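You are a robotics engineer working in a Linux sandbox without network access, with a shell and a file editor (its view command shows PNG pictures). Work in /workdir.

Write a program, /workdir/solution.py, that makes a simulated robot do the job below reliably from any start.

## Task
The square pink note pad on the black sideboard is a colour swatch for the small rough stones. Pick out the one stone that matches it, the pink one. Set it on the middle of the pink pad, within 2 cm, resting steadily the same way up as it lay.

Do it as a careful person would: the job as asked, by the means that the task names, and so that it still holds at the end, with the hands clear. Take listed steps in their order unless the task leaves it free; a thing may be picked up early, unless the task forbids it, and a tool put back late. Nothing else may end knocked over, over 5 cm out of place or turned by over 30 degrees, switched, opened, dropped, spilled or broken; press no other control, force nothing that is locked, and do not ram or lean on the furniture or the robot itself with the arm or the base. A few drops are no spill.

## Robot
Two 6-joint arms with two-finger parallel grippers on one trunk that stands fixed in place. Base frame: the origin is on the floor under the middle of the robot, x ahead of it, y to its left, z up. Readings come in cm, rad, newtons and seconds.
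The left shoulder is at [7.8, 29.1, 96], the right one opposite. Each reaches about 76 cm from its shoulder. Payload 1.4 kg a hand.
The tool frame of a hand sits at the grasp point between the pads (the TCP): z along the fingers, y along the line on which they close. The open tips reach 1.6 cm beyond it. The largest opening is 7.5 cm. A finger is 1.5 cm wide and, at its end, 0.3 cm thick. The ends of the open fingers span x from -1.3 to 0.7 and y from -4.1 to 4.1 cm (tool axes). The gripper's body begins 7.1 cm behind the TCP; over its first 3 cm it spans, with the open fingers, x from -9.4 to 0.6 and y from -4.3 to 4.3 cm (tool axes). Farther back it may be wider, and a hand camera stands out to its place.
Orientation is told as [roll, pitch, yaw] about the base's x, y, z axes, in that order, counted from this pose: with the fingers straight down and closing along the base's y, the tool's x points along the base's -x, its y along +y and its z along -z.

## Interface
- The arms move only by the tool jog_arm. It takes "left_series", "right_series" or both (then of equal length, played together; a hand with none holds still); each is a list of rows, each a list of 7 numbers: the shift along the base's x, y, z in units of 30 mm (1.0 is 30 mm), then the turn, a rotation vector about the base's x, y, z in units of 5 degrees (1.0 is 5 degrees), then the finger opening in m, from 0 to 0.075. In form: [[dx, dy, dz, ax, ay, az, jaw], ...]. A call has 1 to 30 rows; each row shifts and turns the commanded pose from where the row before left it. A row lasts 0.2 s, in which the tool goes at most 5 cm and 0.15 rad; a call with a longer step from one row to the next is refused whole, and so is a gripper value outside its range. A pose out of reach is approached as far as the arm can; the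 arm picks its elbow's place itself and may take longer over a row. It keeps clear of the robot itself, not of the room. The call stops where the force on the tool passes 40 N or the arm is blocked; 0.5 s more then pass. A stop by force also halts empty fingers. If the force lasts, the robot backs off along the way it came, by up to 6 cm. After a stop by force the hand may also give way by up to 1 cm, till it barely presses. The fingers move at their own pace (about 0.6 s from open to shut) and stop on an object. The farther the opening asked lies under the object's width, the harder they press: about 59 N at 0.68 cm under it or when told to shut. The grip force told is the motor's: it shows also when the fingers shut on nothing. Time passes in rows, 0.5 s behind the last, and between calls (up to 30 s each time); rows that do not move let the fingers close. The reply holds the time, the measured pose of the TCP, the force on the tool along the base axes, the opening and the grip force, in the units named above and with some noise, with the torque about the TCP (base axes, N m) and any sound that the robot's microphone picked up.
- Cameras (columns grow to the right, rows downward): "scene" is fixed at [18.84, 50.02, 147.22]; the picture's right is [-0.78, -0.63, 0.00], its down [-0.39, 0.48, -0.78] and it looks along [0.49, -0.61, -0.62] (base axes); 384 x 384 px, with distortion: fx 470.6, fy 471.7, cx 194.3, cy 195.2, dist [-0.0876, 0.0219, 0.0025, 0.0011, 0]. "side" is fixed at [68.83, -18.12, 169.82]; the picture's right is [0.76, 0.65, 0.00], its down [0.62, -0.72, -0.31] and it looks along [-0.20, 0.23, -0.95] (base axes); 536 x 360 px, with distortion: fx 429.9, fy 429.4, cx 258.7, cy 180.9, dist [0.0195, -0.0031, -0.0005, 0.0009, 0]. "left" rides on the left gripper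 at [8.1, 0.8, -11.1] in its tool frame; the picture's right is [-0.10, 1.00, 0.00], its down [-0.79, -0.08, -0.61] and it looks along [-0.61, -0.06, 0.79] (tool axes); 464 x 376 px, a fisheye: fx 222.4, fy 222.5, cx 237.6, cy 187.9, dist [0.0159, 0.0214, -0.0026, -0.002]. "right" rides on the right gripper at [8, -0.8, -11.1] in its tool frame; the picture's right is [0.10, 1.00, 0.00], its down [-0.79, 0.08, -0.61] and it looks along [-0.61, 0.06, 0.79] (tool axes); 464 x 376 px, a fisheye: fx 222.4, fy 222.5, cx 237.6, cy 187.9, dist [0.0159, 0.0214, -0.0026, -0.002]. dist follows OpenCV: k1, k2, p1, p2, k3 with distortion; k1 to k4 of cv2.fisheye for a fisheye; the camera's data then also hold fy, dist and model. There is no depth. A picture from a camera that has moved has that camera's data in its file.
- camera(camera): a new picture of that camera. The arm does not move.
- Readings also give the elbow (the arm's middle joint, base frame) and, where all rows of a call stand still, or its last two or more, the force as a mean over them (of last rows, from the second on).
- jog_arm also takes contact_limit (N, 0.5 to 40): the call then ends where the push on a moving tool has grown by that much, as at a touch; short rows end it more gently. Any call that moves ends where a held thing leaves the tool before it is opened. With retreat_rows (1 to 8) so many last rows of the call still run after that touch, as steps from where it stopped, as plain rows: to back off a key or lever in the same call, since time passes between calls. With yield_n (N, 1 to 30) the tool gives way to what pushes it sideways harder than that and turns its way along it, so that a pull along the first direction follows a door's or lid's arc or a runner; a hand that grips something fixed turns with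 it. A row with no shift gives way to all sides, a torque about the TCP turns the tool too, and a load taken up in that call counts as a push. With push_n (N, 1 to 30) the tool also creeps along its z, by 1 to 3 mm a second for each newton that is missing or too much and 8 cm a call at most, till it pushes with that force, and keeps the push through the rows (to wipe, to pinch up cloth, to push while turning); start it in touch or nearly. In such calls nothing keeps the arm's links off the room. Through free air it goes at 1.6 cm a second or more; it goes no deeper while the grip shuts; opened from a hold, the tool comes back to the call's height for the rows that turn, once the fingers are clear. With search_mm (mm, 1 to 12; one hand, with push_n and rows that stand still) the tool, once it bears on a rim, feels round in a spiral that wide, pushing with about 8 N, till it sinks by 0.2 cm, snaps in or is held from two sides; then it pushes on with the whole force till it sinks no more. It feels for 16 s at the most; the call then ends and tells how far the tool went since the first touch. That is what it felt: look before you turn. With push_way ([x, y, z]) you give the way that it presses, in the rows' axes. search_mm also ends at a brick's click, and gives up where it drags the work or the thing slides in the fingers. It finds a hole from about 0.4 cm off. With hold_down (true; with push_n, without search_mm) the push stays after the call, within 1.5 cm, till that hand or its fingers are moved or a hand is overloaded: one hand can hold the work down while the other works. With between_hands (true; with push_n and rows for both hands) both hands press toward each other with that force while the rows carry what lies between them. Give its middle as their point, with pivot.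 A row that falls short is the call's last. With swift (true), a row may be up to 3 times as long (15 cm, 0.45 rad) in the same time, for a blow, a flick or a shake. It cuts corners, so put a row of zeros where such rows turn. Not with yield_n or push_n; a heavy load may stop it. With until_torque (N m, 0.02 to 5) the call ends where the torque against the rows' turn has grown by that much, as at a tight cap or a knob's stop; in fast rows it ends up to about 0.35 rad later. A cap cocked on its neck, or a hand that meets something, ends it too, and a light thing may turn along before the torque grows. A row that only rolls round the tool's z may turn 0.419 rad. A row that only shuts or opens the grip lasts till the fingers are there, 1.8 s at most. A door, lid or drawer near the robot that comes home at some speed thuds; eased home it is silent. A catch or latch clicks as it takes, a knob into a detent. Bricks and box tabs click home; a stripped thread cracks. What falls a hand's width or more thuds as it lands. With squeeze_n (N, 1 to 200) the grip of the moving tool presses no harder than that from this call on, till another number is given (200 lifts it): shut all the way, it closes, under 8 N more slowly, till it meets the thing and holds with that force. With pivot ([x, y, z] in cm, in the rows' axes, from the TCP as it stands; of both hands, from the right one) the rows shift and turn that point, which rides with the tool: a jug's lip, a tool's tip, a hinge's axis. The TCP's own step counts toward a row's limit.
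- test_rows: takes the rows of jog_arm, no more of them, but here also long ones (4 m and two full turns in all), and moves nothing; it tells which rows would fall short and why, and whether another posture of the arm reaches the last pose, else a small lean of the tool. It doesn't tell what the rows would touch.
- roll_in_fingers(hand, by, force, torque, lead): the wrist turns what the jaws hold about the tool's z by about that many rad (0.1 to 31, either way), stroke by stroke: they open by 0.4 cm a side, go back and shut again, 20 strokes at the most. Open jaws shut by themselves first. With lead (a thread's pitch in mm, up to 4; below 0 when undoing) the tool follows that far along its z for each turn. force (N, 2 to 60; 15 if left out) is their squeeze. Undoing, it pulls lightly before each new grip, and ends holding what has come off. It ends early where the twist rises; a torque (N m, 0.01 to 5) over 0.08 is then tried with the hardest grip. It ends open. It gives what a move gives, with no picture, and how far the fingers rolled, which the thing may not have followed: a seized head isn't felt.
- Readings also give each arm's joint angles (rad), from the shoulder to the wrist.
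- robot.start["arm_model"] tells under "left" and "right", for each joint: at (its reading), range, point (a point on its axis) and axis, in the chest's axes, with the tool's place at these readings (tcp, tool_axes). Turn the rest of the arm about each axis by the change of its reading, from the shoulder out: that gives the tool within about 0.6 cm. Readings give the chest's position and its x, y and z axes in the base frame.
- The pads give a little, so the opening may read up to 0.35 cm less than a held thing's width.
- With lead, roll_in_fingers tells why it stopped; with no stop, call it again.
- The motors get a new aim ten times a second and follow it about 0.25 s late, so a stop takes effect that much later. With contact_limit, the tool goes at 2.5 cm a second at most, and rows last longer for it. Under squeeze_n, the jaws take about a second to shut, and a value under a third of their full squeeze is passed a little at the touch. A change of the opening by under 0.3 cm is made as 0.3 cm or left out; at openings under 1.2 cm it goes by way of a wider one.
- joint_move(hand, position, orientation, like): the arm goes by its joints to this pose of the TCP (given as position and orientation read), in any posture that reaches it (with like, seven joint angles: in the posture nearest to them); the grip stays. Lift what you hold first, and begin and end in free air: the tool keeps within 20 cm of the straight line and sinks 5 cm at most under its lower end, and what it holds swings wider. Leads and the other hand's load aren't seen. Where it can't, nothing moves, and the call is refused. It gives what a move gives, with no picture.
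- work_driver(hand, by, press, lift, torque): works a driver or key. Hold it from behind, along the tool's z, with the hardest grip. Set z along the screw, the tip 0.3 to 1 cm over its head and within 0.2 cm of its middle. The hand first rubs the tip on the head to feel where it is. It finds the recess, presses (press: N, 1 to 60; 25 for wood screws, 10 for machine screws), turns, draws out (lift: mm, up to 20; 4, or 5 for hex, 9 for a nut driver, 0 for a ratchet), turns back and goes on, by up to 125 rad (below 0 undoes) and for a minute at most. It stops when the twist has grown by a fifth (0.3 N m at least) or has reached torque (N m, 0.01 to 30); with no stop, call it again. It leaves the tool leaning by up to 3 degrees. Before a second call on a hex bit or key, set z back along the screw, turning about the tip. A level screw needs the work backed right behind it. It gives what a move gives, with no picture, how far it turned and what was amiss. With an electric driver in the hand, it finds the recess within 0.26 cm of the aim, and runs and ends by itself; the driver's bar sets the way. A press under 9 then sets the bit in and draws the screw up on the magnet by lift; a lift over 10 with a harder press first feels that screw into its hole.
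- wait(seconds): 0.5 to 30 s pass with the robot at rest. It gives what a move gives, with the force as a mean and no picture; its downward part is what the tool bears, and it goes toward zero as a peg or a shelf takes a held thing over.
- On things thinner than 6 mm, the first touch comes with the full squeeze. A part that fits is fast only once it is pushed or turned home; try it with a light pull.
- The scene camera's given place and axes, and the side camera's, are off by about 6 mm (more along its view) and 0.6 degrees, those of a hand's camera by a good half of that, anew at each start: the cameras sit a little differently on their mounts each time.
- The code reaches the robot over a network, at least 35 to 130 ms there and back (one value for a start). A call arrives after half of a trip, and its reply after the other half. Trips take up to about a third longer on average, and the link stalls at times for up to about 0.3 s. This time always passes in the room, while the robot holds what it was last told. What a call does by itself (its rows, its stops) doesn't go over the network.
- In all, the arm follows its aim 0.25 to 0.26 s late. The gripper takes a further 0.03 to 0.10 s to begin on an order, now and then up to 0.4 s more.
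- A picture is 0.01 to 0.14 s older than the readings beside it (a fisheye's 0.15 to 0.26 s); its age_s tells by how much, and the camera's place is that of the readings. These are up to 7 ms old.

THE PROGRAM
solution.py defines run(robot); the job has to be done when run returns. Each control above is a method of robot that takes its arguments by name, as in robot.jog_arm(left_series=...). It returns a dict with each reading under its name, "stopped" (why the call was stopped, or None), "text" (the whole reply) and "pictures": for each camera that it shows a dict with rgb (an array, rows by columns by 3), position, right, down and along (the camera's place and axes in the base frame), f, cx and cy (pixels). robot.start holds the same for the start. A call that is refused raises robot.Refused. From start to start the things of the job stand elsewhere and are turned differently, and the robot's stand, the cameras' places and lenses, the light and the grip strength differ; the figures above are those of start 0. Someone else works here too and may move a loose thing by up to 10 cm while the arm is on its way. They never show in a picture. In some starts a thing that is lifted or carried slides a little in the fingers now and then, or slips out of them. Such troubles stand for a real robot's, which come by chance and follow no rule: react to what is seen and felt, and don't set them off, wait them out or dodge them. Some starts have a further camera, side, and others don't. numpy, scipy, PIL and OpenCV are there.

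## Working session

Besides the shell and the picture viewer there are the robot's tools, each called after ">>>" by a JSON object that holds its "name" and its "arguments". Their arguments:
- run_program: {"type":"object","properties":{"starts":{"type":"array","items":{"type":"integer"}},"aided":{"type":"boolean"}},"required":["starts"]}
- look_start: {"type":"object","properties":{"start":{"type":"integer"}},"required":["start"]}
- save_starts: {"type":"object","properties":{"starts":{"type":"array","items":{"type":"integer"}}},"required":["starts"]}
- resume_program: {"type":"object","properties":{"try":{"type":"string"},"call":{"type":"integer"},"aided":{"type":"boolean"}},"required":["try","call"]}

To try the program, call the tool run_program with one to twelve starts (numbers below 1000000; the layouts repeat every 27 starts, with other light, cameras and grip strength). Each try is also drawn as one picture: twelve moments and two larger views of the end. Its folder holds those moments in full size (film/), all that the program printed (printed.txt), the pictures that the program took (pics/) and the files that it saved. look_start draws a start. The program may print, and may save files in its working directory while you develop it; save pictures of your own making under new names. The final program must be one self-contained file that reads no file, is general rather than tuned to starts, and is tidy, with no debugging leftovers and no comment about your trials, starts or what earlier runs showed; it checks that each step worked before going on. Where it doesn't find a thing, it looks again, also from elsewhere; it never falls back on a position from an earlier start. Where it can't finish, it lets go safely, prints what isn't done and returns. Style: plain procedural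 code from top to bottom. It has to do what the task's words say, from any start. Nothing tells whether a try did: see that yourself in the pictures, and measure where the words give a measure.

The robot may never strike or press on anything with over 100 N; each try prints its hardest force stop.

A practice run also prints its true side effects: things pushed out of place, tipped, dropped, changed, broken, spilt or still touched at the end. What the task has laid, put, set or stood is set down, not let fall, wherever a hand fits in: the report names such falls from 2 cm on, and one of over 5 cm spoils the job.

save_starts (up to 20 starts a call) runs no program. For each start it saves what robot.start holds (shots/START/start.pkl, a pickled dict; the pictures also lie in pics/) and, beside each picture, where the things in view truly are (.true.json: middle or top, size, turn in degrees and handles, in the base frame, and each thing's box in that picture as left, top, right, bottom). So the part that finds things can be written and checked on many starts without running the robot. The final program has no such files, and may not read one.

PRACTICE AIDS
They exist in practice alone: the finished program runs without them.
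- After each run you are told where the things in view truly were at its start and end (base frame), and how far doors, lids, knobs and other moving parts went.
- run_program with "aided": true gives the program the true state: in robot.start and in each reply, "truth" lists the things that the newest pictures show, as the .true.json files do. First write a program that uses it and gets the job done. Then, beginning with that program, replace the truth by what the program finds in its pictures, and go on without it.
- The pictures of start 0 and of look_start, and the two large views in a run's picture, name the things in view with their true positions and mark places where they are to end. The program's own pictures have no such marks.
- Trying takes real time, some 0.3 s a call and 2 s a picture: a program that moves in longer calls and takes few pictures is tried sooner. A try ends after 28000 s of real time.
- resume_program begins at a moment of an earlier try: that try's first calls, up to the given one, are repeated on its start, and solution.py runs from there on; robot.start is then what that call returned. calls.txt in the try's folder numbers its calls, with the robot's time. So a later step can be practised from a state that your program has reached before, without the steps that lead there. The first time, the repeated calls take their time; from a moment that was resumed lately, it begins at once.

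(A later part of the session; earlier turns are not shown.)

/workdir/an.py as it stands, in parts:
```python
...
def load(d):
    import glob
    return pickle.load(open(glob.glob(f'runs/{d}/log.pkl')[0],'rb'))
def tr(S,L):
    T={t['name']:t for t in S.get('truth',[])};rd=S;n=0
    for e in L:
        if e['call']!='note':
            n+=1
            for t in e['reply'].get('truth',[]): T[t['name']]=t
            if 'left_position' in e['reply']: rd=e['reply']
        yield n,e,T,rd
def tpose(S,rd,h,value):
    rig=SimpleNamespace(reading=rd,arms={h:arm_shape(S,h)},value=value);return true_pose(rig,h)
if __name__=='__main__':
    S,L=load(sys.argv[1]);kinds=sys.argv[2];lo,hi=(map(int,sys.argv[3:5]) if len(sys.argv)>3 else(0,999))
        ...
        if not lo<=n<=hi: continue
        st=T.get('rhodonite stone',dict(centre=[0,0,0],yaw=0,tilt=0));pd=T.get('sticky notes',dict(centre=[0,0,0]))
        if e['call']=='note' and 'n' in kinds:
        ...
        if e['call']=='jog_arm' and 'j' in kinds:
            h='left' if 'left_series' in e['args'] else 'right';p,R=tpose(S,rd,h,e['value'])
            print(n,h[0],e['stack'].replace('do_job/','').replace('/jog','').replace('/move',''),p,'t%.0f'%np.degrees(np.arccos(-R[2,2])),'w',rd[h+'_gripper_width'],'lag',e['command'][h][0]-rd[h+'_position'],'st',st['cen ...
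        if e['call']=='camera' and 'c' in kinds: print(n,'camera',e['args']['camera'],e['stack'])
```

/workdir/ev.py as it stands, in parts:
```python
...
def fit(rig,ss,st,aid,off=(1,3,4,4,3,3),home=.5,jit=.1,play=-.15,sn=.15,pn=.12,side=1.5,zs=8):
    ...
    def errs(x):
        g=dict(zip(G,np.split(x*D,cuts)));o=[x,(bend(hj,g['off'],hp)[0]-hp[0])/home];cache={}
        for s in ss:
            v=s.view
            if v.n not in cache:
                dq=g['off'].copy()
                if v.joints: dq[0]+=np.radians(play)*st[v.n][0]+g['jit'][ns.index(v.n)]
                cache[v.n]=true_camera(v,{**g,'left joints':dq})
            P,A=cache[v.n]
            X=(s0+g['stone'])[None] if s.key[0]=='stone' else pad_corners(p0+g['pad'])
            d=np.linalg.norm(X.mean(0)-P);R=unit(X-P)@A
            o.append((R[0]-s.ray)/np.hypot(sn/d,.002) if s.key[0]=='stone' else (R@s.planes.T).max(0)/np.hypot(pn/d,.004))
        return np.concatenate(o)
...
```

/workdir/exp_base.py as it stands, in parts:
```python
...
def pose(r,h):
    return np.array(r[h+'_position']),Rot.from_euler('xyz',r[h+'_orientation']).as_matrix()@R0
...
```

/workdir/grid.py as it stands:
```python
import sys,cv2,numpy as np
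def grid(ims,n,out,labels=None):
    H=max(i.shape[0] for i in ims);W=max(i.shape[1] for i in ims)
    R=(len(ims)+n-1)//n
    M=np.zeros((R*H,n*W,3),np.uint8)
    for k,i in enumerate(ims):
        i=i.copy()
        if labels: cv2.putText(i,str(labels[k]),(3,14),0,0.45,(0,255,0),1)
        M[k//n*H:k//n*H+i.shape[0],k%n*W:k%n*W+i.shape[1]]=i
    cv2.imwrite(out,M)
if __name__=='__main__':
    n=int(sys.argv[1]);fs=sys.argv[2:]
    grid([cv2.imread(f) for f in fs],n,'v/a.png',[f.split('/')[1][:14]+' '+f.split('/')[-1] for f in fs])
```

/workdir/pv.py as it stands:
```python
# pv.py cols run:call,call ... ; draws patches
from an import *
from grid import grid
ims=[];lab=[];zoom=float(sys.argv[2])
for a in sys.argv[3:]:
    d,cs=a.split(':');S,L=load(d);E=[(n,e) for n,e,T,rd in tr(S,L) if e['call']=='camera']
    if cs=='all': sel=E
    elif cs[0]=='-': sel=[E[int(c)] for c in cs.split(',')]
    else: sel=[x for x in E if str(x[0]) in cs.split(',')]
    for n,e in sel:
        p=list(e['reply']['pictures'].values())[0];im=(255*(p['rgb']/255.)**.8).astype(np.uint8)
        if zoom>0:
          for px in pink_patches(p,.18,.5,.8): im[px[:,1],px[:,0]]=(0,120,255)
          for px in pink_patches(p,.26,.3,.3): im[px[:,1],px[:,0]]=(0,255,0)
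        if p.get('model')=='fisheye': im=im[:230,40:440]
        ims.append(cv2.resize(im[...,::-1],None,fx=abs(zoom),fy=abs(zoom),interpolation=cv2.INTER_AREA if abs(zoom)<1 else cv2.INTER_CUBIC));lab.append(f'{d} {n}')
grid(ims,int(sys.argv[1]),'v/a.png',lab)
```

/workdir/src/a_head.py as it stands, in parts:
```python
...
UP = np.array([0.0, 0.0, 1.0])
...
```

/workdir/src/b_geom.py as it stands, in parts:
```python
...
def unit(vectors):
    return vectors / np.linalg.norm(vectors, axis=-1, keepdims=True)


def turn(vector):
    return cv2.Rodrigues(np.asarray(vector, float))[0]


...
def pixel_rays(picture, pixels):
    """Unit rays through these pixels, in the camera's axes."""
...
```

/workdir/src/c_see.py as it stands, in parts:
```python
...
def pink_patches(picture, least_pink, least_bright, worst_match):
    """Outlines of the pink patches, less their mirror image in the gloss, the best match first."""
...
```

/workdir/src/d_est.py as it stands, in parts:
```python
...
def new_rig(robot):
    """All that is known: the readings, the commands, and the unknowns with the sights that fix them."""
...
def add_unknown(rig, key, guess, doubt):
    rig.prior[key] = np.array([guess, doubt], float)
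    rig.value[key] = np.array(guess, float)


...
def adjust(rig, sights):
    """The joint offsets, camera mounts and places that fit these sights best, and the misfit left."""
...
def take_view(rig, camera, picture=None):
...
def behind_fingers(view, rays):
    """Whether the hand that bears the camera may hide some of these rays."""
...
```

```bash
cd /workdir && python an.py 014_start11 nj 0 34 | cut -c1-150; python an.py 014_start24 c | tail -3;  python pv.py 4 1 014_start11:-1,-5 014_start24:-1 014_start0:-4 014_start0:-3,-2,-1 014_start1:-3,-2,-1 014_start2:-3,-2 014_start31:-4,-3,-2,-1
```

```text
0    scene ('pad', 6) dm 0.2 err [-1.4 -1.6  0.7] [7.4] dq [ 0.0 -0.0  0.0 -0.0  0.0 -0.0]
0    scene ('stone', 7) dm 0.0 err [-1.4 -1.9  0.5] [] dq [ 0.0 -0.0  0.0 -0.0  0.0  0.0]
1 r park [ 26.2 -30.1 101.6] t1 w 7.49 lag [-0.1  0.1  0.1] st [66.4, 6.1, 83.5] 0  
2 l measure [ 49.4  11.2 100.5] t29 w 5.59 lag [ 0.2 -0.2 -0.2] st [66.4, 6.1, 83.5] 0  
3    left ('stone', 7) dm 0.5 err [-0.8 -1.4  0.0] [] dq [-0.1  1.3 -0.6  1.0  0.3  0.3]
4 l measure [ 52.9 -11.1  95.5] t44 w 5.59 lag [-0.1 -0.1 -0.7] st [66.4, 6.1, 83.5] 0  
5    left ('stone', 7) dm 0.2 err [-0.4 -1.3 -0.4] [] dq [ 0.0  1.3 -0.6  1.3  0.1  0.6]
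5    left ('pad', 6) dm 0.5 err [-0.7 -1.4 -0.1] [7.5] dq [ 0.1  1.2 -0.5  1.2  0.4  0.6]
6 l pick/measure [50.4 -6.0 95.2] t32 w 5.59 lag [-0.0  0.2  0.8] st [66.4, 6.1, 83.5] 0  
7    left ('stone', 7) dm 0.7 err [-0.4 -1.4 -0.2] [] dq [-0.0  1.2 -0.5  1.1  0.2  0.7]
8 l pick/measure [61.2 -4.4 91.5] t55 w 5.59 lag [ 0.0  0.1 -1.2] st [66.4, 6.1, 83.5] 0  
9    left ('stone', 7) dm 3.0 err [-0.4 -0.7 -0.9] [] dq [-0.3  1.6 -1.2  2.2 -1.0 -0.5]
9    left ('pad', 6) dm 2.3 err [-0.4 -1.1 -0.6] [7.6] dq [-0.4  1.6 -1.1  2.0 -1.1 -0.3]
10 l pick/measure [66.0  5.2 90.2] t55 w 5.59 lag [ 0.1  0.2 -1.0] st [66.4, 6.1, 83.5] 0  
11    left ('stone', 7) dm 0.2 err [-0.2 -0.7 -0.9] [] dq [-0.4  1.4 -0.9  1.9 -1.2 -0.4]
12 l pick/touch_down [66.0  5.3 85.0] t55 w 5.59 lag [-0.1  0.2 -1.0] st [66.4, 6.1, 83.5] 0  
13 l pick/touch_down [66.0  5.4 84.8] t55 w 5.59 lag [-0.2  0.2 -1.2] st [66.4, 6.1, 83.5] 0  
14 l pick/touch_down [66.1  5.5 84.4] t55 w 5.59 lag [-0.2  0.2 -1.1] st [66.4, 6.1, 83.5] 0  
15 l pick/touch_down [66.1  5.5 84.2] t56 w 5.59 lag [-0.4  0.2 -1.4] st [66.4, 6.1, 83.5] 0  
16 l pick/touch_down [66.2  5.4 84.1] t56 w 5.59 lag [-0.6  0.3 -1.7] st [66.4, 6.1, 83.5] 0  
17 l pick/touch_down [66.3  5.5 84.1] t57 w 5.59 lag [-0.9  0.2 -2.0] st [66.4, 6.1, 83.5] 0  
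18 l pick/touch_down [66.4  5.5 84.1] t57 w 5.59 lag [-0.0 -0.0 -0.1] st [66.4, 6.1, 83.5] 0  
19 l pick/set_jaw [66.6  5.4 84.5] t58 w 0.0 lag [-0.3  0.1 -0.5] st [66.0, 6.4, 83.5] 0  
20 l rise/settle [66.6  5.4 90.2] t57 w 0.0 lag [ 0.1 -0.0  1.3] st [66.0, 6.4, 83.5] 0  
21 l set_jaw [66.6  5.4 90.4] t58 w 5.59 lag [ 0.0 -0.0  1.1] st [66.0, 6.4, 83.5] 0  
22 l pick/measure [51.1 -5.2 94.2] t32 w 5.59 lag [-0.2 -0.2 -0.5] st [66.0, 6.4, 83.5] 0  
23    left ('stone', 7) dm 6.7 err [ 0.1 -1.0 -0.9] [] dq [-0.5  1.4 -0.7  1.9 -1.4 -0.4]
24 l pick/measure [61.4 -3.9 90.6] t55 w 5.59 lag [ 0.1  0.3 -1.0] st [66.0, 6.4, 83.5] 0  
25    left ('stone', 7) dm 5.4 err [-0.1 -0.9 -1.0] [] dq [-0.6  1.7 -1.4  2.5 -1.5 -0.4]
25    left ('pad', 6) dm 1.1 err [-0.5 -1.0 -0.6] [7.5] dq [-0.7  1.7 -1.5  2.5 -1.6 -0.3]
26 l pick/measure [66.0  5.5 90.1] t55 w 5.59 lag [-0.1 -0.0 -0.9] st [66.0, 6.4, 83.5] 0  
27    left ('stone', 7) dm 1.4 err [-0.0 -1.0 -0.8] [] dq [-0.7  1.4 -1.2  2.4 -1.6 -0.5]
27    left ('pad', 6) dm 12.8 err [-0.8 -0.7 -0.9] [7.4] dq [-0.4  1.6 -0.8  2.4 -1.2 -0.8]
28 l pick/touch_down [65.5  5.8 84.8] t55 w 5.59 lag [-0.2  0.1 -1.1] st [66.0, 6.4, 83.5] 0  
29 l pick/touch_down [65.4  5.9 84.3] t55 w 5.59 lag [-0.2  0.1 -1.0] st [66.0, 6.4, 83.5] 0  
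30 l pick/touch_down [65.5  5.8 84.1] t55 w 5.59 lag [-0.3  0.1 -1.2] st [66.0, 6.4, 83.5] 0  
31 l pick/touch_down [65.7  5.8 84.0] t56 w 5.59 lag [-0.5  0.2 -1.5] st [66.0, 6.4, 83.5] 0  
32 l pick/touch_down [65.7  5.8 84.0] t56 w 5.59 lag [-0.5  0.1 -0.1] st [66.0, 6.4, 83.5] 0  
33 l pick/touch_down [65.7  5.8 84.0] t56 w 5.59 lag [ 0.0 -0.1  0.0] st [66.0, 6.4, 83.5] 0  
34 l rise/settle [65.7  5.9 89.6] t56 w 5.59 lag [ 0.1 -0.1  1.3] st [66.0, 6.4, 83.5] 0  
28 camera left do_job/carry/take_view
31 camera left do_job/carry/take_view
34 camera left do_job/carry/take_view
```

View /workdir/v/a.png

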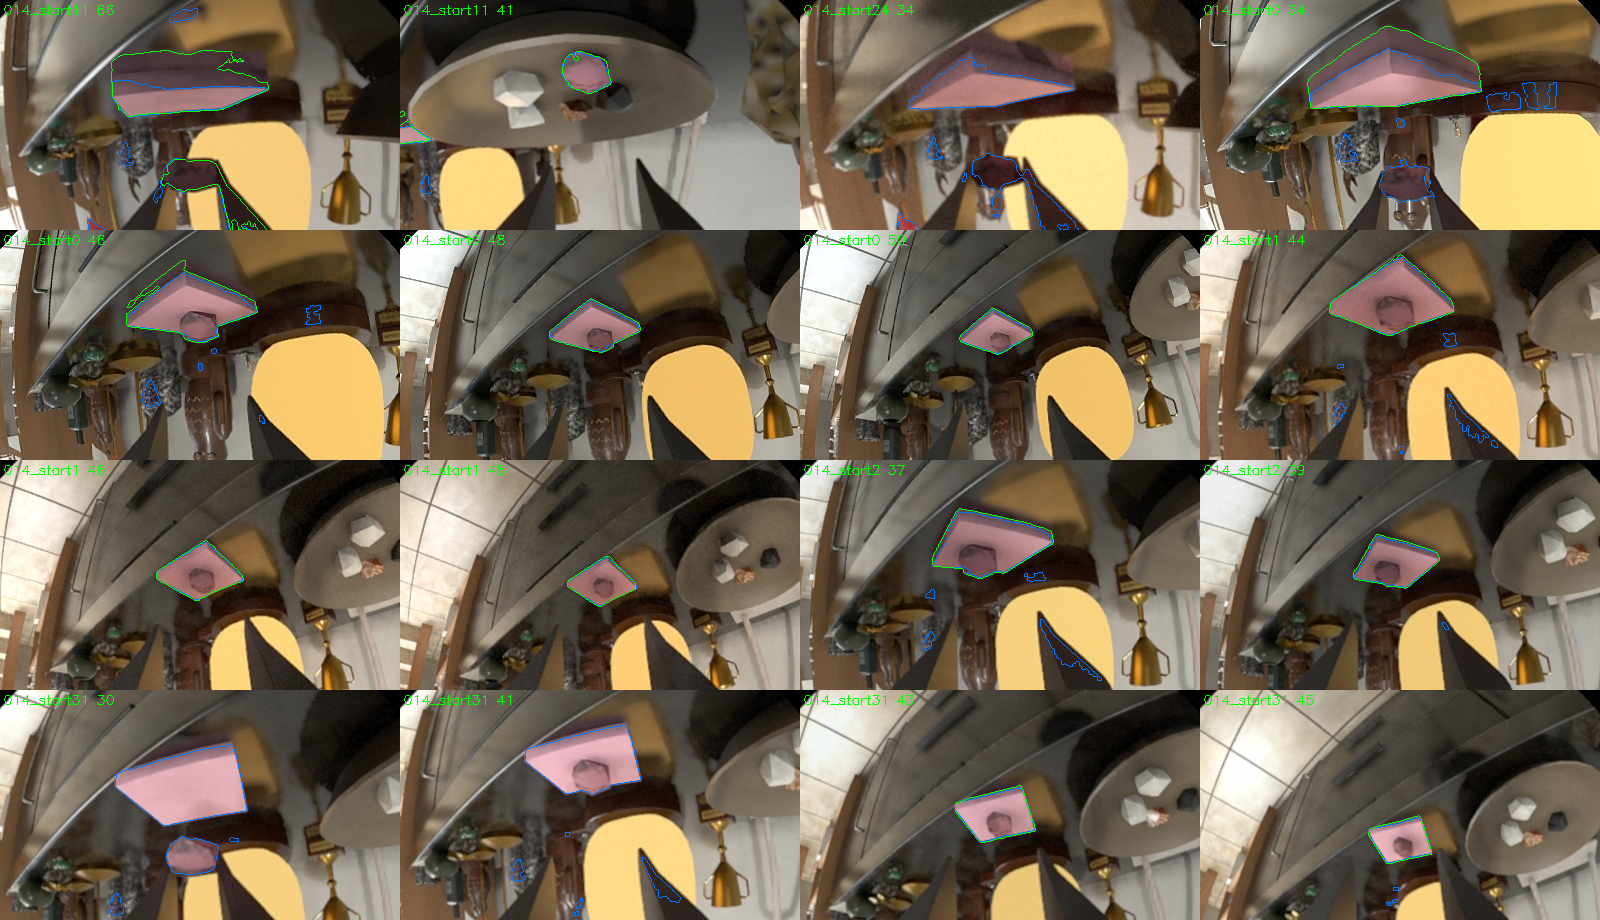

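```bash
cd /workdir && cat > refc.py <<'E'
# truth-anchored calibration of a run, then the hand's pose at each grip
from an import *
import glob
def calib(S,L,hand='left',hi=999):
    rig=new_rig(SimpleNamespace(start=S));ss=[]
    for n,e,T,rd in tr(S,L):
        if e['call']!='camera' or e['args']['camera']!=hand or n>hi: continue
        rig.reading=rd;p=e['reply']['pictures'][hand];v=take_view(rig,hand,p);v.n=n
        st,pd=T['rhodonite stone'],T['sticky notes'];onpad=np.linalg.norm(np.subtract(st['centre'],pd['centre']))<7
        if onpad and rd[hand+'_gripper_width']>4.7: continue
        for name,t,f,lim in(('stone',st,stone_shape,(.26,.15,.9)),('pad',pd,pad_shape,(.18,.5,.9))):
            X=np.array(t['centre'])-[0,0,.1] if name=='stone' else np.r_[t['centre'][:2],t['centre'][2]+.55,np.radians(t['yaw']),7.55]
            for px in pink_patches(p,*lim):
                rays=pixel_rays(p,px);d=unit(X[:3]-v.pose[0])@v.pose[1]
                if unit(rays.mean(0))@d<np.cos(.18) or behind_fingers(v,rays): continue
                s=f(rays,v.pose,v.pose[0][2]+np.linalg.norm(X[:3]-v.pose[0])*(v.pose[1]@unit(rays.mean(0)))[2])
                if s: s.view=v;s.key=(name,n);add_unknown(rig,s.key,X,[.05,.05,.05,.01,.05][:len(X)]);ss.append(s);break
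    v,m=adjust(rig,ss);return v,m,len(ss)
if __name__=='__main__':
  np.set_printoptions(precision=2)
  for a in sys.argv[1:]:
   for f in sorted(glob.glob('runs/'+a)):
    d=f[5:];S,L=load(d);v,m,k=calib(S,L);print(d,'misfit %.0f/%d'%(m,k),np.degrees(v['left joints']),v['left'][3:]);E=list(tr(S,L));E=[(n,e,dict(T),rd) for n,e,T,rd in tr(S,L) if e['call']!='note']
    for (n,e,T,rd),(n2,e2,T2,rd2) in zip(E,E[1:]):
        if 'touch_down' in e['stack'] and 'touch_down' not in e2['stack'] and 'left_series' in e['args']:
            p,R=tpose(S,rd,'left',v);q,_=tpose(S,rd,'left',e['value']);Z=turn(UP*np.arctan2(p[1]-30,p[0]-6));nm='stone' if 'pick' in e['stack'] else 'pad'
            X=np.array(T['rhodonite stone']['centre'])-[0,0,.1] if nm=='stone' else np.add(T['sticky notes']['centre'],[0,0,.55])
            print('  ',n,nm,'tilt %.0f'%np.degrees(np.arccos(-R[2,2])),'tcp-thing ref',(p-X)@Z,'est',(q-e['value'][e['latest'][nm]][:3])@Z,'w',rd2['left_gripper_width'],'stone moved',np.subtract(T2['rhodonite stone']['centre'],T['rhodonite stone']['centre'])@Z,'tilt',T['rhodonite stone']['tilt'],T2['rhodonite stone']['tilt'])
E
python refc.py '014*'
```

```text
014_start0 misfit 17/8 [-0.05  2.49 -2.69  3.36 -0.02 -0.87] [-0.02  0.02 -0.15]
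   26 stone tilt 58 tcp-thing ref [-0.05  0.05 -0.06] est [ 0.08 -0.06 -0.03] w 2.75 stone moved [-0.09  0.39  0.00] tilt 0 1
   42 pad tilt 68 tcp-thing ref [ 0.05 -0.14  1.45] est [ 0.39 -0.04  1.36] w 5.65 stone moved [ 0.14 -0.01 -0.40] tilt 9 0
014_start1 misfit 45/10 [-0.05  4.26 -5.81  5.75  0.15  1.43] [ 0.10  0.15 -0.10]
   23 stone tilt 54 tcp-thing ref [ 0.76 -0.22  0.08] est [0.10 0.06 0.79] w 2.72 stone moved [-0.09  0.29  0.00] tilt 0 1
   37 pad tilt 54 tcp-thing ref [ 0.38 -0.44  1.42] est [ 0.39 -0.35  1.30] w 5.62 stone moved [0.08 0.06 0.00] tilt 2 0
014_start11 misfit 45/16 [-0.00  1.50 -2.18  3.31 -1.60 -0.23] [0.09 0.19 0.17]
   18 stone tilt 57 tcp-thing ref [0.36 0.07 1.15] est [0.05 0.20 1.56] w 0.0 stone moved [-0.48  0.13  0.00] tilt 0 0
   33 stone tilt 57 tcp-thing ref [ 0.36 -0.01  1.43] est [0.01 0.11 1.81] w 5.59 stone moved [0.00 0.00 0.00] tilt 0 0
   51 stone tilt 58 tcp-thing ref [0.21 0.08 0.48] est [0.06 0.13 0.81] w 2.74 stone moved [-0.04  0.09  0.00] tilt 0 0
014_start2 misfit 22/9 [ 0.12  1.46 -2.13  2.35 -0.34  0.66] [ 0.09  0.14 -0.30]
   20 stone tilt 59 tcp-thing ref [ 0.22 -0.05  0.84] est [-0.02  0.08  1.19] w 2.74 stone moved [-0.06  0.19  0.00] tilt 0 2
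   32 pad tilt 59 tcp-thing ref [ 0.19 -0.65  2.09] est [ 0.26 -0.59  2.05] w 5.6 stone moved [-0.06  0.08 -0.10] tilt 6 0
014_start24 misfit 22/8 [ 0.55  0.73 -0.99 -0.20  1.77 -0.61] [0.08 0.13 0.09]
   20 stone tilt 56 tcp-thing ref [ 0.05 -0.10  0.39] est [-0.01 -0.04  0.50] w 3.16 stone moved [-0.04  0.09  0.00] tilt 0 0
014_start31 misfit 51/11 [ 0.50  3.01 -4.05  4.61 -1.30 -2.32] [0.07 0.08 0.39]
   24 stone tilt 47 tcp-thing ref [-0.26  0.49  0.53] est [-0.14  0.14  0.82] w 2.77 stone moved [-0.04  0.20  0.00] tilt 0 2
   37 pad tilt 46 tcp-thing ref [-0.07 -0.19  1.83] est [0.25 0.07 1.87] w 5.6 stone moved [ 0.00  0.00 -0.10] tilt 7 0
```

```bash
cd /workdir; ls; wc -l src/*; cat src/a_head.py src/b_geom.py src/c_see.py
```

```text
__pycache__
an.py
ba.py
build.sh
cam.py
colstat.py
core.py
crops.py
e2.py
e3.py
e4.py
e5.py
est_test.py
ev.py
exp2_base.py
exp_base.py
final.py
grid.py
kin.py
lagfit.py
mont.py
ov.py
pics
pk.py
play.py
play2.py
play3.py
play4.py
play5.py
pv.py
reach27.py
ref.py
refc.py
runs
shots
show.py
solution.py
src
start0
t_det.py
t_st.py
t_v.py
tools_truth.py
v
x1.py
zoom.py
   32 src/a_head.py
   84 src/b_geom.py
   83 src/c_see.py
  141 src/d_est.py
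  108 src/e_move.py
  115 src/f_job.py
   29 src/z_dev.py
  592 total
"""Takes the pink stone out of its dish and sets it on the middle of the pink note pad.

Lengths are in cm, headings and tilts in degrees. A pose is a pair (position, axes) with the
tool's axes as columns. A tilt counts from the fingers pointing straight down.
"""
from types import SimpleNamespace

import cv2
import numpy as np
from scipy import ndimage
from scipy.optimize import least_squares
from scipy.spatial.transform import Rotation

HANDS = ("left", "right")
UP = np.array([0.0, 0.0, 1.0])
FINGERS_DOWN = np.diag([-1.0, 1.0, -1.0])

# How far the readings may be from the truth (one standard deviation).
JOINT_DOUBT = np.radians([1.0, 3.0, 4.0, 4.0, 3.0, 3.0])
REST_DOUBT = 0.5  # of the fingertips' place, with the arm drawn in
PLAY_DOUBT = np.radians(0.15)  # of the first joint, anew at each stop
MOUNT_DOUBT = np.r_[np.radians([0.35] * 3), 0.35, 0.35, 0.6]
TOP_HEIGHT, TOP_DOUBT = 84.0, 8.0  # of a sideboard, before it has been measured

PINK = np.array([0.5, 0.24])  # log(R * B / G^2) and log(R / B)

SHOULDER_LEAD = np.radians(0.85)  # how far friction makes the shoulder trail its command
ELBOW_SLACK = 0.5  # how much of the arm's full stretch is left unused
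OPENING = 5.6
SQUEEZE = 15  # N
RIM_LIFT = 4.6  # takes the stone and the fingertips over the rim of a shallow dish


# ---------------------------------------------------------------- geometry

def unit(vectors):
    return vectors / np.linalg.norm(vectors, axis=-1, keepdims=True)


def turn(vector):
    return cv2.Rodrigues(np.asarray(vector, float))[0]


def level(heading):
    return turn(UP * np.radians(heading))[:, 0]


def tool_axes(heading, tilt):
    return turn(UP * np.radians(heading)) @ turn([0, -np.radians(tilt), 0]) @ FINGERS_DOWN


def arm_shape(start, hand):
    model = start["arm_model"][hand]
    chest, chest_axes = np.array(start["chest position"]), np.array(start["chest axes"])
    points = chest + np.array(model["point"]) @ chest_axes
    roll_way = np.array(model["axis"][6]) @ chest_axes
    base, shoulder, _, elbow, wrist, bow, roll = points
    cross = roll + roll_way * (roll_way @ (bow - roll))
    tcp = chest + np.array(model["tcp"]) @ chest_axes
    return SimpleNamespace(
        base=np.r_[base[:2], shoulder[2]], shoulder=np.linalg.norm((shoulder - base)[:2]),
        upper=np.linalg.norm(elbow - shoulder), fore=np.linalg.norm(wrist - elbow),
        wrist=np.linalg.norm(cross - wrist), cross=np.array(model["tool_axes"]) @ chest_axes @ (cross - tcp))


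def rest_pose(arm):
    return arm.base + [20, 0, 6], tool_axes(0, 0)


def posture(arm, pose):
    """The six joint axes at this pose of the tool, and how much farther the arm could stretch."""
    position, axes = pose
    cross = position + axes @ arm.cross
    out = unit((cross - arm.base) * [1, 1, 0])
    side = np.cross(UP, out)
    link = unit(axes[:, 2] - side * (side @ axes[:, 2]))
    wrist = cross - arm.wrist * link
    shoulder = arm.base + arm.shoulder * out
    span = np.linalg.norm(wrist - shoulder)
    line = (wrist - shoulder) / span
    along = min((span ** 2 + arm.upper ** 2 - arm.fore ** 2) / (2 * span), arm.upper)
    elbow = shoulder + along * line + np.sqrt(arm.upper ** 2 - along ** 2) * np.cross(line, side)
    return SimpleNamespace(points=[arm.base, shoulder, elbow, wrist, cross, cross],
                           ways=[UP, side, side, side, np.cross(side, link), axes[:, 2]],
                           elbow=elbow, slack=arm.upper + arm.fore - span)


def bend(joints, angles, pose):
    """Where a frame that rides on the hand gets to when the joints turn by these angles."""
    position, axes = pose
    for point, way, angle in zip(joints.points[::-1], joints.ways[::-1], angles[::-1]):
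        rotation = turn(way * angle)
        position, axes = point + rotation @ (position - point), rotation @ axes
    return position, axes


def pixel_rays(picture, pixels):
    """Unit rays through these pixels, in the camera's axes."""
    focus = np.array([picture["f"], picture.get("fy", picture["f"])])
    flat = (np.asarray(pixels, float) - [picture["cx"], picture["cy"]]) / focus
    dist = np.array(picture.get("dist", np.zeros(5)), float)
    if picture.get("model") != "fisheye":
        flat = cv2.undistortPoints(flat[:, None], np.eye(3), dist)[:, 0]
        return unit(np.c_[flat, np.ones(len(flat))])
    angle = radius = np.linalg.norm(flat, axis=1) + 1e-9
    for _ in range(8):
        angle = radius / np.polyval(np.r_[dist[3::-1], 1], angle ** 2)
    return np.c_[flat * (np.sin(angle) / radius)[:, None], np.cos(angle)]


def meet_level(camera, rays, height):
    """Where a camera's rays meet the level plane at this height."""
    position, axes = camera
    rays = rays @ axes.T
    return position + rays * (position[2] - height) / np.maximum(-rays[..., 2:], 1e-3)


# ---------------------------------------------------------------- pictures

def colours(picture):
    """How pink, how warm and how bright each pixel is, the first two against the picture's cast."""
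    rgb = cv2.GaussianBlur(picture["rgb"].astype(np.float32), (0, 0), 0.8)
    red, green, blue = np.moveaxis(np.log(rgb + 8), 2, 0)
    plain = (rgb.max(axis=2) < 245) & (rgb.min(axis=2) >= min(25, np.median(rgb.min(axis=2))))
    pink, warm = red + blue - 2 * green, red - blue
    return pink - np.median(pink[plain]), warm - np.median(warm[plain]), rgb[..., 0]


def outline(mask):
    """The pixels round the largest piece of a mask."""
    pieces = cv2.findContours(mask.astype(np.uint8), cv2.RETR_EXTERNAL, cv2.CHAIN_APPROX_NONE)[0]
    return max(pieces, key=cv2.contourArea)[:, 0]


def pink_patches(picture, least_pink, least_bright, worst_match):
    """Outlines of the pink patches, less their mirror image in the gloss, the best match first."""
    pink, warm, bright = colours(picture)
    bleached = np.interp(bright, [235, 250], [1.0, 0.4])
    mask = (pink > least_pink * bleached) & (warm < 0.8 * pink + 0.2) & (bright > 20)
    labels, _ = ndimage.label(ndimage.binary_opening(mask, np.ones((3, 3))))
    patches = []
    for label in np.flatnonzero(np.bincount(labels.ravel()) >= 20)[1:]:
        patch = labels == label
        around = ndimage.binary_dilation(patch, iterations=4) & ~ndimage.binary_dilation(patch, iterations=2)
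        patch &= bright > least_bright * np.percentile(bright[patch], 80)
        off_tint = np.linalg.norm([np.median(pink[patch]), np.median(warm[patch])] - PINK)
        dimness = max(0.0, 0.6 - np.median(bright[patch]) / np.median(bright))
        mismatch = off_tint + max(0.0, np.percentile(pink[around], 75)) + dimness / 2
        pixels = outline(patch)
        if mismatch < worst_match and pixels.min() > 0 and (pixels < np.array(patch.shape[::-1]) - 1).all():
            patches.append((mismatch, pixels))
    return [pixels for _, pixels in sorted(patches, key=lambda patch: patch[0])]


def face_on(rays, camera):
    """An outline as seen along its middle: that view's axes (sideways, up, ahead) and its points."""
    ahead = unit(rays.mean(axis=0))
    sideways = unit(np.cross(ahead, UP @ camera[1]))
    frame = np.array([sideways, np.cross(sideways, ahead), ahead])
    points = rays @ frame.T
    return frame, (points[:, :2] / points[:, 2:]).astype(np.float32)


def stone_shape(rays, camera, height):
    """Takes an outline for that of a stone whose middle is at this height, if its size allows."""
    frame, points = face_on(rays, camera)
    hull = cv2.moments(cv2.convexHull(points))
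    if cv2.contourArea(points) <= 0.7 * hull["m00"]:
        return None
    ray = unit(np.array([hull["m10"], hull["m01"], hull["m00"]]) @ frame)
    place = meet_level(camera, ray, height)
    distance = np.linalg.norm(place - camera[0])
    short, long = sorted(distance * np.array(cv2.minAreaRect(points)[1]))
    return SimpleNamespace(guess=place, ray=ray) if short > 1.2 and 1.8 < long < 5.5 else None


def pad_shape(rays, camera, height):
    """Takes an outline for that of a square pad whose top is at this height, if its size allows.

    The pad is told by planes through the camera that graze its far and side edges, since
    its flanks and their mirror image blur the near ones.
    """
    frame, points = face_on(rays, camera)
    top = meet_level(camera, rays, height)[:, :2].astype(np.float32)
    middle, sides, yaw = cv2.minAreaRect(top)
    width = np.ptp(points[:, 0]) * np.linalg.norm(np.r_[middle, height] - camera[0])
    whole = cv2.contourArea(points) > 0.88 * cv2.contourArea(cv2.convexHull(points))
    if not (whole and 5.5 < width < 14 and min(sides) > 5):
        return None
    angles = np.linspace(0, np.pi, 9)
    ways = np.c_[np.cos(angles), np.sin(angles)]
    planes = unit(np.c_[ways, -(points @ ways.T).max(axis=0)] @ frame)
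    return SimpleNamespace(guess=np.r_[middle, height, np.radians(yaw), min(sides)], planes=planes)


def pad_corners(pad):
    angles = pad[3] + np.pi / 4 + np.pi / 2 * np.arange(4)
    return pad[:3] + pad[4] / np.sqrt(2) * np.c_[np.cos(angles), np.sin(angles), np.zeros(4)]
```

```bash
cd /workdir; cat src/d_est.py src/e_move.py
```

```text
# ---------------------------------------------------------------- where things are

def new_rig(robot):
    """All that is known: the readings, the commands, and the unknowns with the sights that fix them."""
    start = robot.start
    rig = SimpleNamespace(
        robot=robot, reading=start, arms={hand: arm_shape(start, hand) for hand in HANDS},
        fixed_cameras=[camera for camera in ("scene", "side") if camera in start["pictures"]],
        jaw={hand: min(start[hand + "_gripper_width"], 7.5) for hand in HANDS},
        prior={}, value={}, sights=[], misfit=0.0, latest={}, held=None)
    rig.command = {hand: read_pose(rig, hand) for hand in HANDS}
    for camera in rig.fixed_cameras:
        add_unknown(rig, camera, np.zeros(6), MOUNT_DOUBT)
    for hand in HANDS:
        add_unknown(rig, hand, np.zeros(6), 0.55 * MOUNT_DOUBT)
        add_unknown(rig, hand + " joints", np.zeros(6), JOINT_DOUBT)
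    return rig


def add_unknown(rig, key, guess, doubt):
    rig.prior[key] = np.array([guess, doubt], float)
    rig.value[key] = np.array(guess, float)


def where(rig, name):
    return rig.value[rig.latest[name]][:3]


def read_pose(rig, hand):
    axes = Rotation.from_euler("xyz", rig.reading[hand + "_orientation"]).as_matrix() @ FINGERS_DOWN
    return np.array(rig.reading[hand + "_position"], float), axes


def true_pose(rig, hand):
    pose = read_pose(rig, hand)
    return bend(posture(rig.arms[hand], pose), rig.value[hand + " joints"], pose)


def as_read(rig, hand, pose):
    """What the readings show when the tool truly has this pose."""
    return bend(posture(rig.arms[hand], pose), -rig.value[hand + " joints"], pose)


def true_camera(view, value):
    (position, axes), mount = view.pose, value[view.camera]
    pose = position + axes @ mount[3:], axes @ turn(mount[:3])
    if not view.joints:
        return pose
    return bend(view.joints, value[view.camera + " joints"] + value[view.key] * np.eye(6)[0], pose)


def sight_errors(sight, value):
    """How far a sight is from what these values would show, in standard deviations."""
    position, axes = true_camera(sight.view, value)
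    thing = value[sight.key]
    distance = np.linalg.norm(thing[:3] - position)
    if sight.key[0] == "stone":
        return (unit(thing - position) @ axes - sight.ray) / np.hypot(0.15 / distance, 0.002)
    gaps = unit(pad_corners(thing) - position) @ axes @ sight.planes.T
    return gaps.max(axis=0) / np.hypot(0.12 / distance, 0.004)


def adjust(rig, sights):
    """The joint offsets, camera mounts and places that fit these sights best, and the misfit left."""
    means, doubts = np.hstack(list(rig.prior.values()))
    cuts = np.cumsum([prior.shape[1] for prior in rig.prior.values()])[:-1]
    rest = {hand: (posture(arm, rest_pose(arm)), rest_pose(arm)) for hand, arm in rig.arms.items()}

    def values(steps):
        return dict(zip(rig.prior, np.split(means + doubts * steps, cuts)))

    def errors(steps):
        value = values(steps)
        at_rest = [bend(joints, value[hand + " joints"], pose)[0] - pose[0] for hand, (joints, pose) in rest.items()]
        return np.concatenate([steps, np.ravel(at_rest) / REST_DOUBT] + [sight_errors(sight, value) for sight in sights])

    fit = least_squares(errors, (np.hstack([rig.value[key] for key in rig.prior]) - means) / doubts,
                        ftol=1e-3, max_nfev=20)
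    return values(fit.x), 2 * fit.cost


def note_sight(rig, name, sight):
    """Adds a sight. If it does not fit the earlier ones, the thing has moved and gets a new place."""
    sight.key = rig.latest.get(name)
    if sight.key:
        value, misfit = adjust(rig, rig.sights + [sight])
        if misfit < rig.misfit + 25:
            rig.sights.append(sight)
            rig.value, rig.misfit = value, misfit
            return
    guess, doubt = sight.guess, np.array([20, 20, TOP_DOUBT, 0.5, 1.5][:len(sight.guess)])
    if sum(old.key[0] == name for old in rig.sights) > 2:
        doubt[2] = 1.0
        if name == "pad":
            guess[4], doubt[2], doubt[4] = rig.value[sight.key][4], 0.1, 0.1
    sight.key = rig.latest[name] = (name, len(rig.prior))
    add_unknown(rig, sight.key, guess, doubt)
    rig.sights.append(sight)
    rig.value, rig.misfit = adjust(rig, rig.sights)


def take_view(rig, camera, picture=None):
    picture = picture or rig.robot.camera(camera=camera)["pictures"][camera]
    pose = np.array(picture["position"]), np.array([picture["right"], picture["down"], picture["along"]]).T
    view = SimpleNamespace(camera=camera, picture=picture, pose=pose, joints=None, key=("view", len(rig.prior)))
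    if camera in HANDS:
        view.tool = read_pose(rig, camera)
        view.joints = posture(rig.arms[camera], view.tool)
        add_unknown(rig, view.key, [0.0], [PLAY_DOUBT])
    return view


def behind_fingers(view, rays):
    """Whether the hand that bears the camera may hide some of these rays."""
    if not view.joints:
        return False
    (position, axes), (tool, tool_frame) = view.pose, view.tool
    origin, rays = (position - tool) @ tool_frame, rays @ axes.T @ tool_frame
    crossing = origin + rays * (origin[0] - 0.7) / np.maximum(-rays[:, :1], 1e-3)
    return ((crossing[:, 2] < 2.5) & (np.abs(crossing[:, 1]) < 6)).any()


def spot(rig, view, name, within=14.0):
    """Looks for the stone or the pad in a view, so far from its last place at most, and notes the sight."""
    camera = true_camera(view, rig.value)
    last = where(rig, name) if name in rig.latest else None
    shape_of, limits = (stone_shape, (0.26, 0.15, 0.35)) if name == "stone" else (pad_shape, (0.18, 0.5, 0.8))
    for pixels in pink_patches(view.picture, *limits):
        rays = pixel_rays(view.picture, pixels)
        sight = shape_of(rays, camera, TOP_HEIGHT if last is None else last[2])
        if sight is None or behind_fingers(view, rays):
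            continue
        if min(np.linalg.norm(sight.guess[:3] - arm.base) for arm in rig.arms.values()) > 85:
            continue
        if last is None or np.linalg.norm(sight.guess[:3] - last) < within:
            sight.view = view
            note_sight(rig, name, sight)
            return True
    return False


# ---------------------------------------------------------------- moves

def jog(rig, hand, poses, still=2, **options):
    """Commands the hand through these poses. Tells whether it got through them."""
    rows, jaw = [], [rig.jaw[hand] / 100]
    for position, axes in poses:
        last_position, last_axes = rig.command[hand]
        rotation = Rotation.from_matrix(axes @ last_axes.T).as_rotvec(degrees=True)
        rows.append(((position - last_position) / 3).tolist() + (rotation / 5).tolist() + jaw)
        rig.command[hand] = position, axes
    rig.reading = rig.robot.jog_arm(**{hand + "_series": rows + [[0.0] * 6 + jaw] * still}, **options)
    if rig.reading["stopped"] or "out of reach" in rig.reading["text"]:
        rig.command[hand] = read_pose(rig, hand)
        return False
    return True


def move(rig, hand, pose, step=2.0):
    """Goes straight to a true pose. The shoulder's command leads by as much as the joint trails it."""
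    start, start_axes = read_pose(rig, hand)
    end, end_axes = as_read(rig, hand, pose)
    rotation = Rotation.from_matrix(end_axes @ start_axes.T).as_rotvec()
    count = int(np.clip(max(np.linalg.norm(end - start) / step, np.linalg.norm(rotation) / 0.06) + 1, 2, 28))
    poses, elbow = [], posture(rig.arms[hand], (start, start_axes)).elbow
    for share in (1 - np.cos(np.linspace(0, np.pi, count + 1)[1:])) / 2:
        between = start + share * (end - start), turn(share * rotation) @ start_axes
        joints = posture(rig.arms[hand], between)
        poses.append(bend(joints, SHOULDER_LEAD * np.sign(elbow[2] - joints.elbow[2]) * np.eye(6)[1], between))
        elbow = joints.elbow
    return jog(rig, hand, poses)


def settle(rig, hand, pose, step=1.5, close=0.3):
    """Goes to a true pose and takes up what the soft joints leave. Tells whether it got near."""
    position, axes = pose
    aim = position.copy()
    for _ in range(4):
        move(rig, hand, (aim, axes), step)
        miss = position - true_pose(rig, hand)[0]
        if rig.reading["stopped"] or not close < np.linalg.norm(miss) < 3:
            break
        aim += 0.8 * miss
    return not rig.reading["stopped"] and np.linalg.norm(miss) < close + 0.5


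def rise(rig, hand, by):
    position, axes = true_pose(rig, hand)
    return settle(rig, hand, (position + by * UP, axes), close=0.5)


def touch_down(rig, hand, pose):
    """Lowers the tool till it rests on something, as is due at this pose. Tells how much higher it did.

    The forces read are too rough to feel a touch, but the tool then stops following its command.
    """
    position, axes = pose
    aim = position + 1.5 * UP
    move(rig, hand, (aim, axes), 0.7)
    lags = []
    while not rig.reading["stopped"] and aim[2] > position[2] - 3:
        now = true_pose(rig, hand)[0]
        lags.append(now[2] - aim[2])
        free_lag = min(np.median(lags), 0.5)
        if lags[-1] > free_lag + 0.7:
            jog(rig, hand, [read_pose(rig, hand)])
            return now[2] - position[2]
        aim[:2] += 0.7 * (position - now)[:2]
        aim[2] -= 0.4
        move(rig, hand, (aim, axes))
    return np.inf


def set_jaw(rig, hand, opening):
    rig.jaw[hand] = opening
    jog(rig, hand, [], still=7, squeeze_n=SQUEEZE)


def heading_to(rig, hand, place):
    x, y, _ = place - rig.arms[hand].base
    return np.degrees(np.arctan2(y, x))


def least_tilt(rig, hand, place, tilt=0):
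    """The tilt, from the given one on, at which the hand reaches a place. Above 75 it does not."""
    heading = heading_to(rig, hand, place)
    while tilt <= 75 and posture(rig.arms[hand], as_read(rig, hand, (place, tool_axes(heading, tilt)))).slack < ELBOW_SLACK:
        tilt += 1
    return tilt


def pose_by(rig, hand, place, back, above, tilt, swing=0):
    """A pose that faces a place from so far back and above, swung aside about the arm's base."""
    base = rig.arms[hand].base
    heading = heading_to(rig, hand, place) - swing * np.sign(base[1])
    position = base + (np.linalg.norm((place - base)[:2]) - back) * level(heading)
    position[2] = place[2] + above
    return position, tool_axes(heading, least_tilt(rig, hand, position, tilt))


def park(rig, hand):
    """Draws a hand back before its own shoulder, clear of the furniture and of the other arm."""
    base = rig.arms[hand].base
    position, axes = true_pose(rig, hand)
    if position[2] < base[2] + 2:
        move(rig, hand, (np.r_[position[:2] - 4 * level(heading_to(rig, hand, position))[:2], base[2] + 3], axes))
    move(rig, hand, rest_pose(rig.arms[hand]))
```

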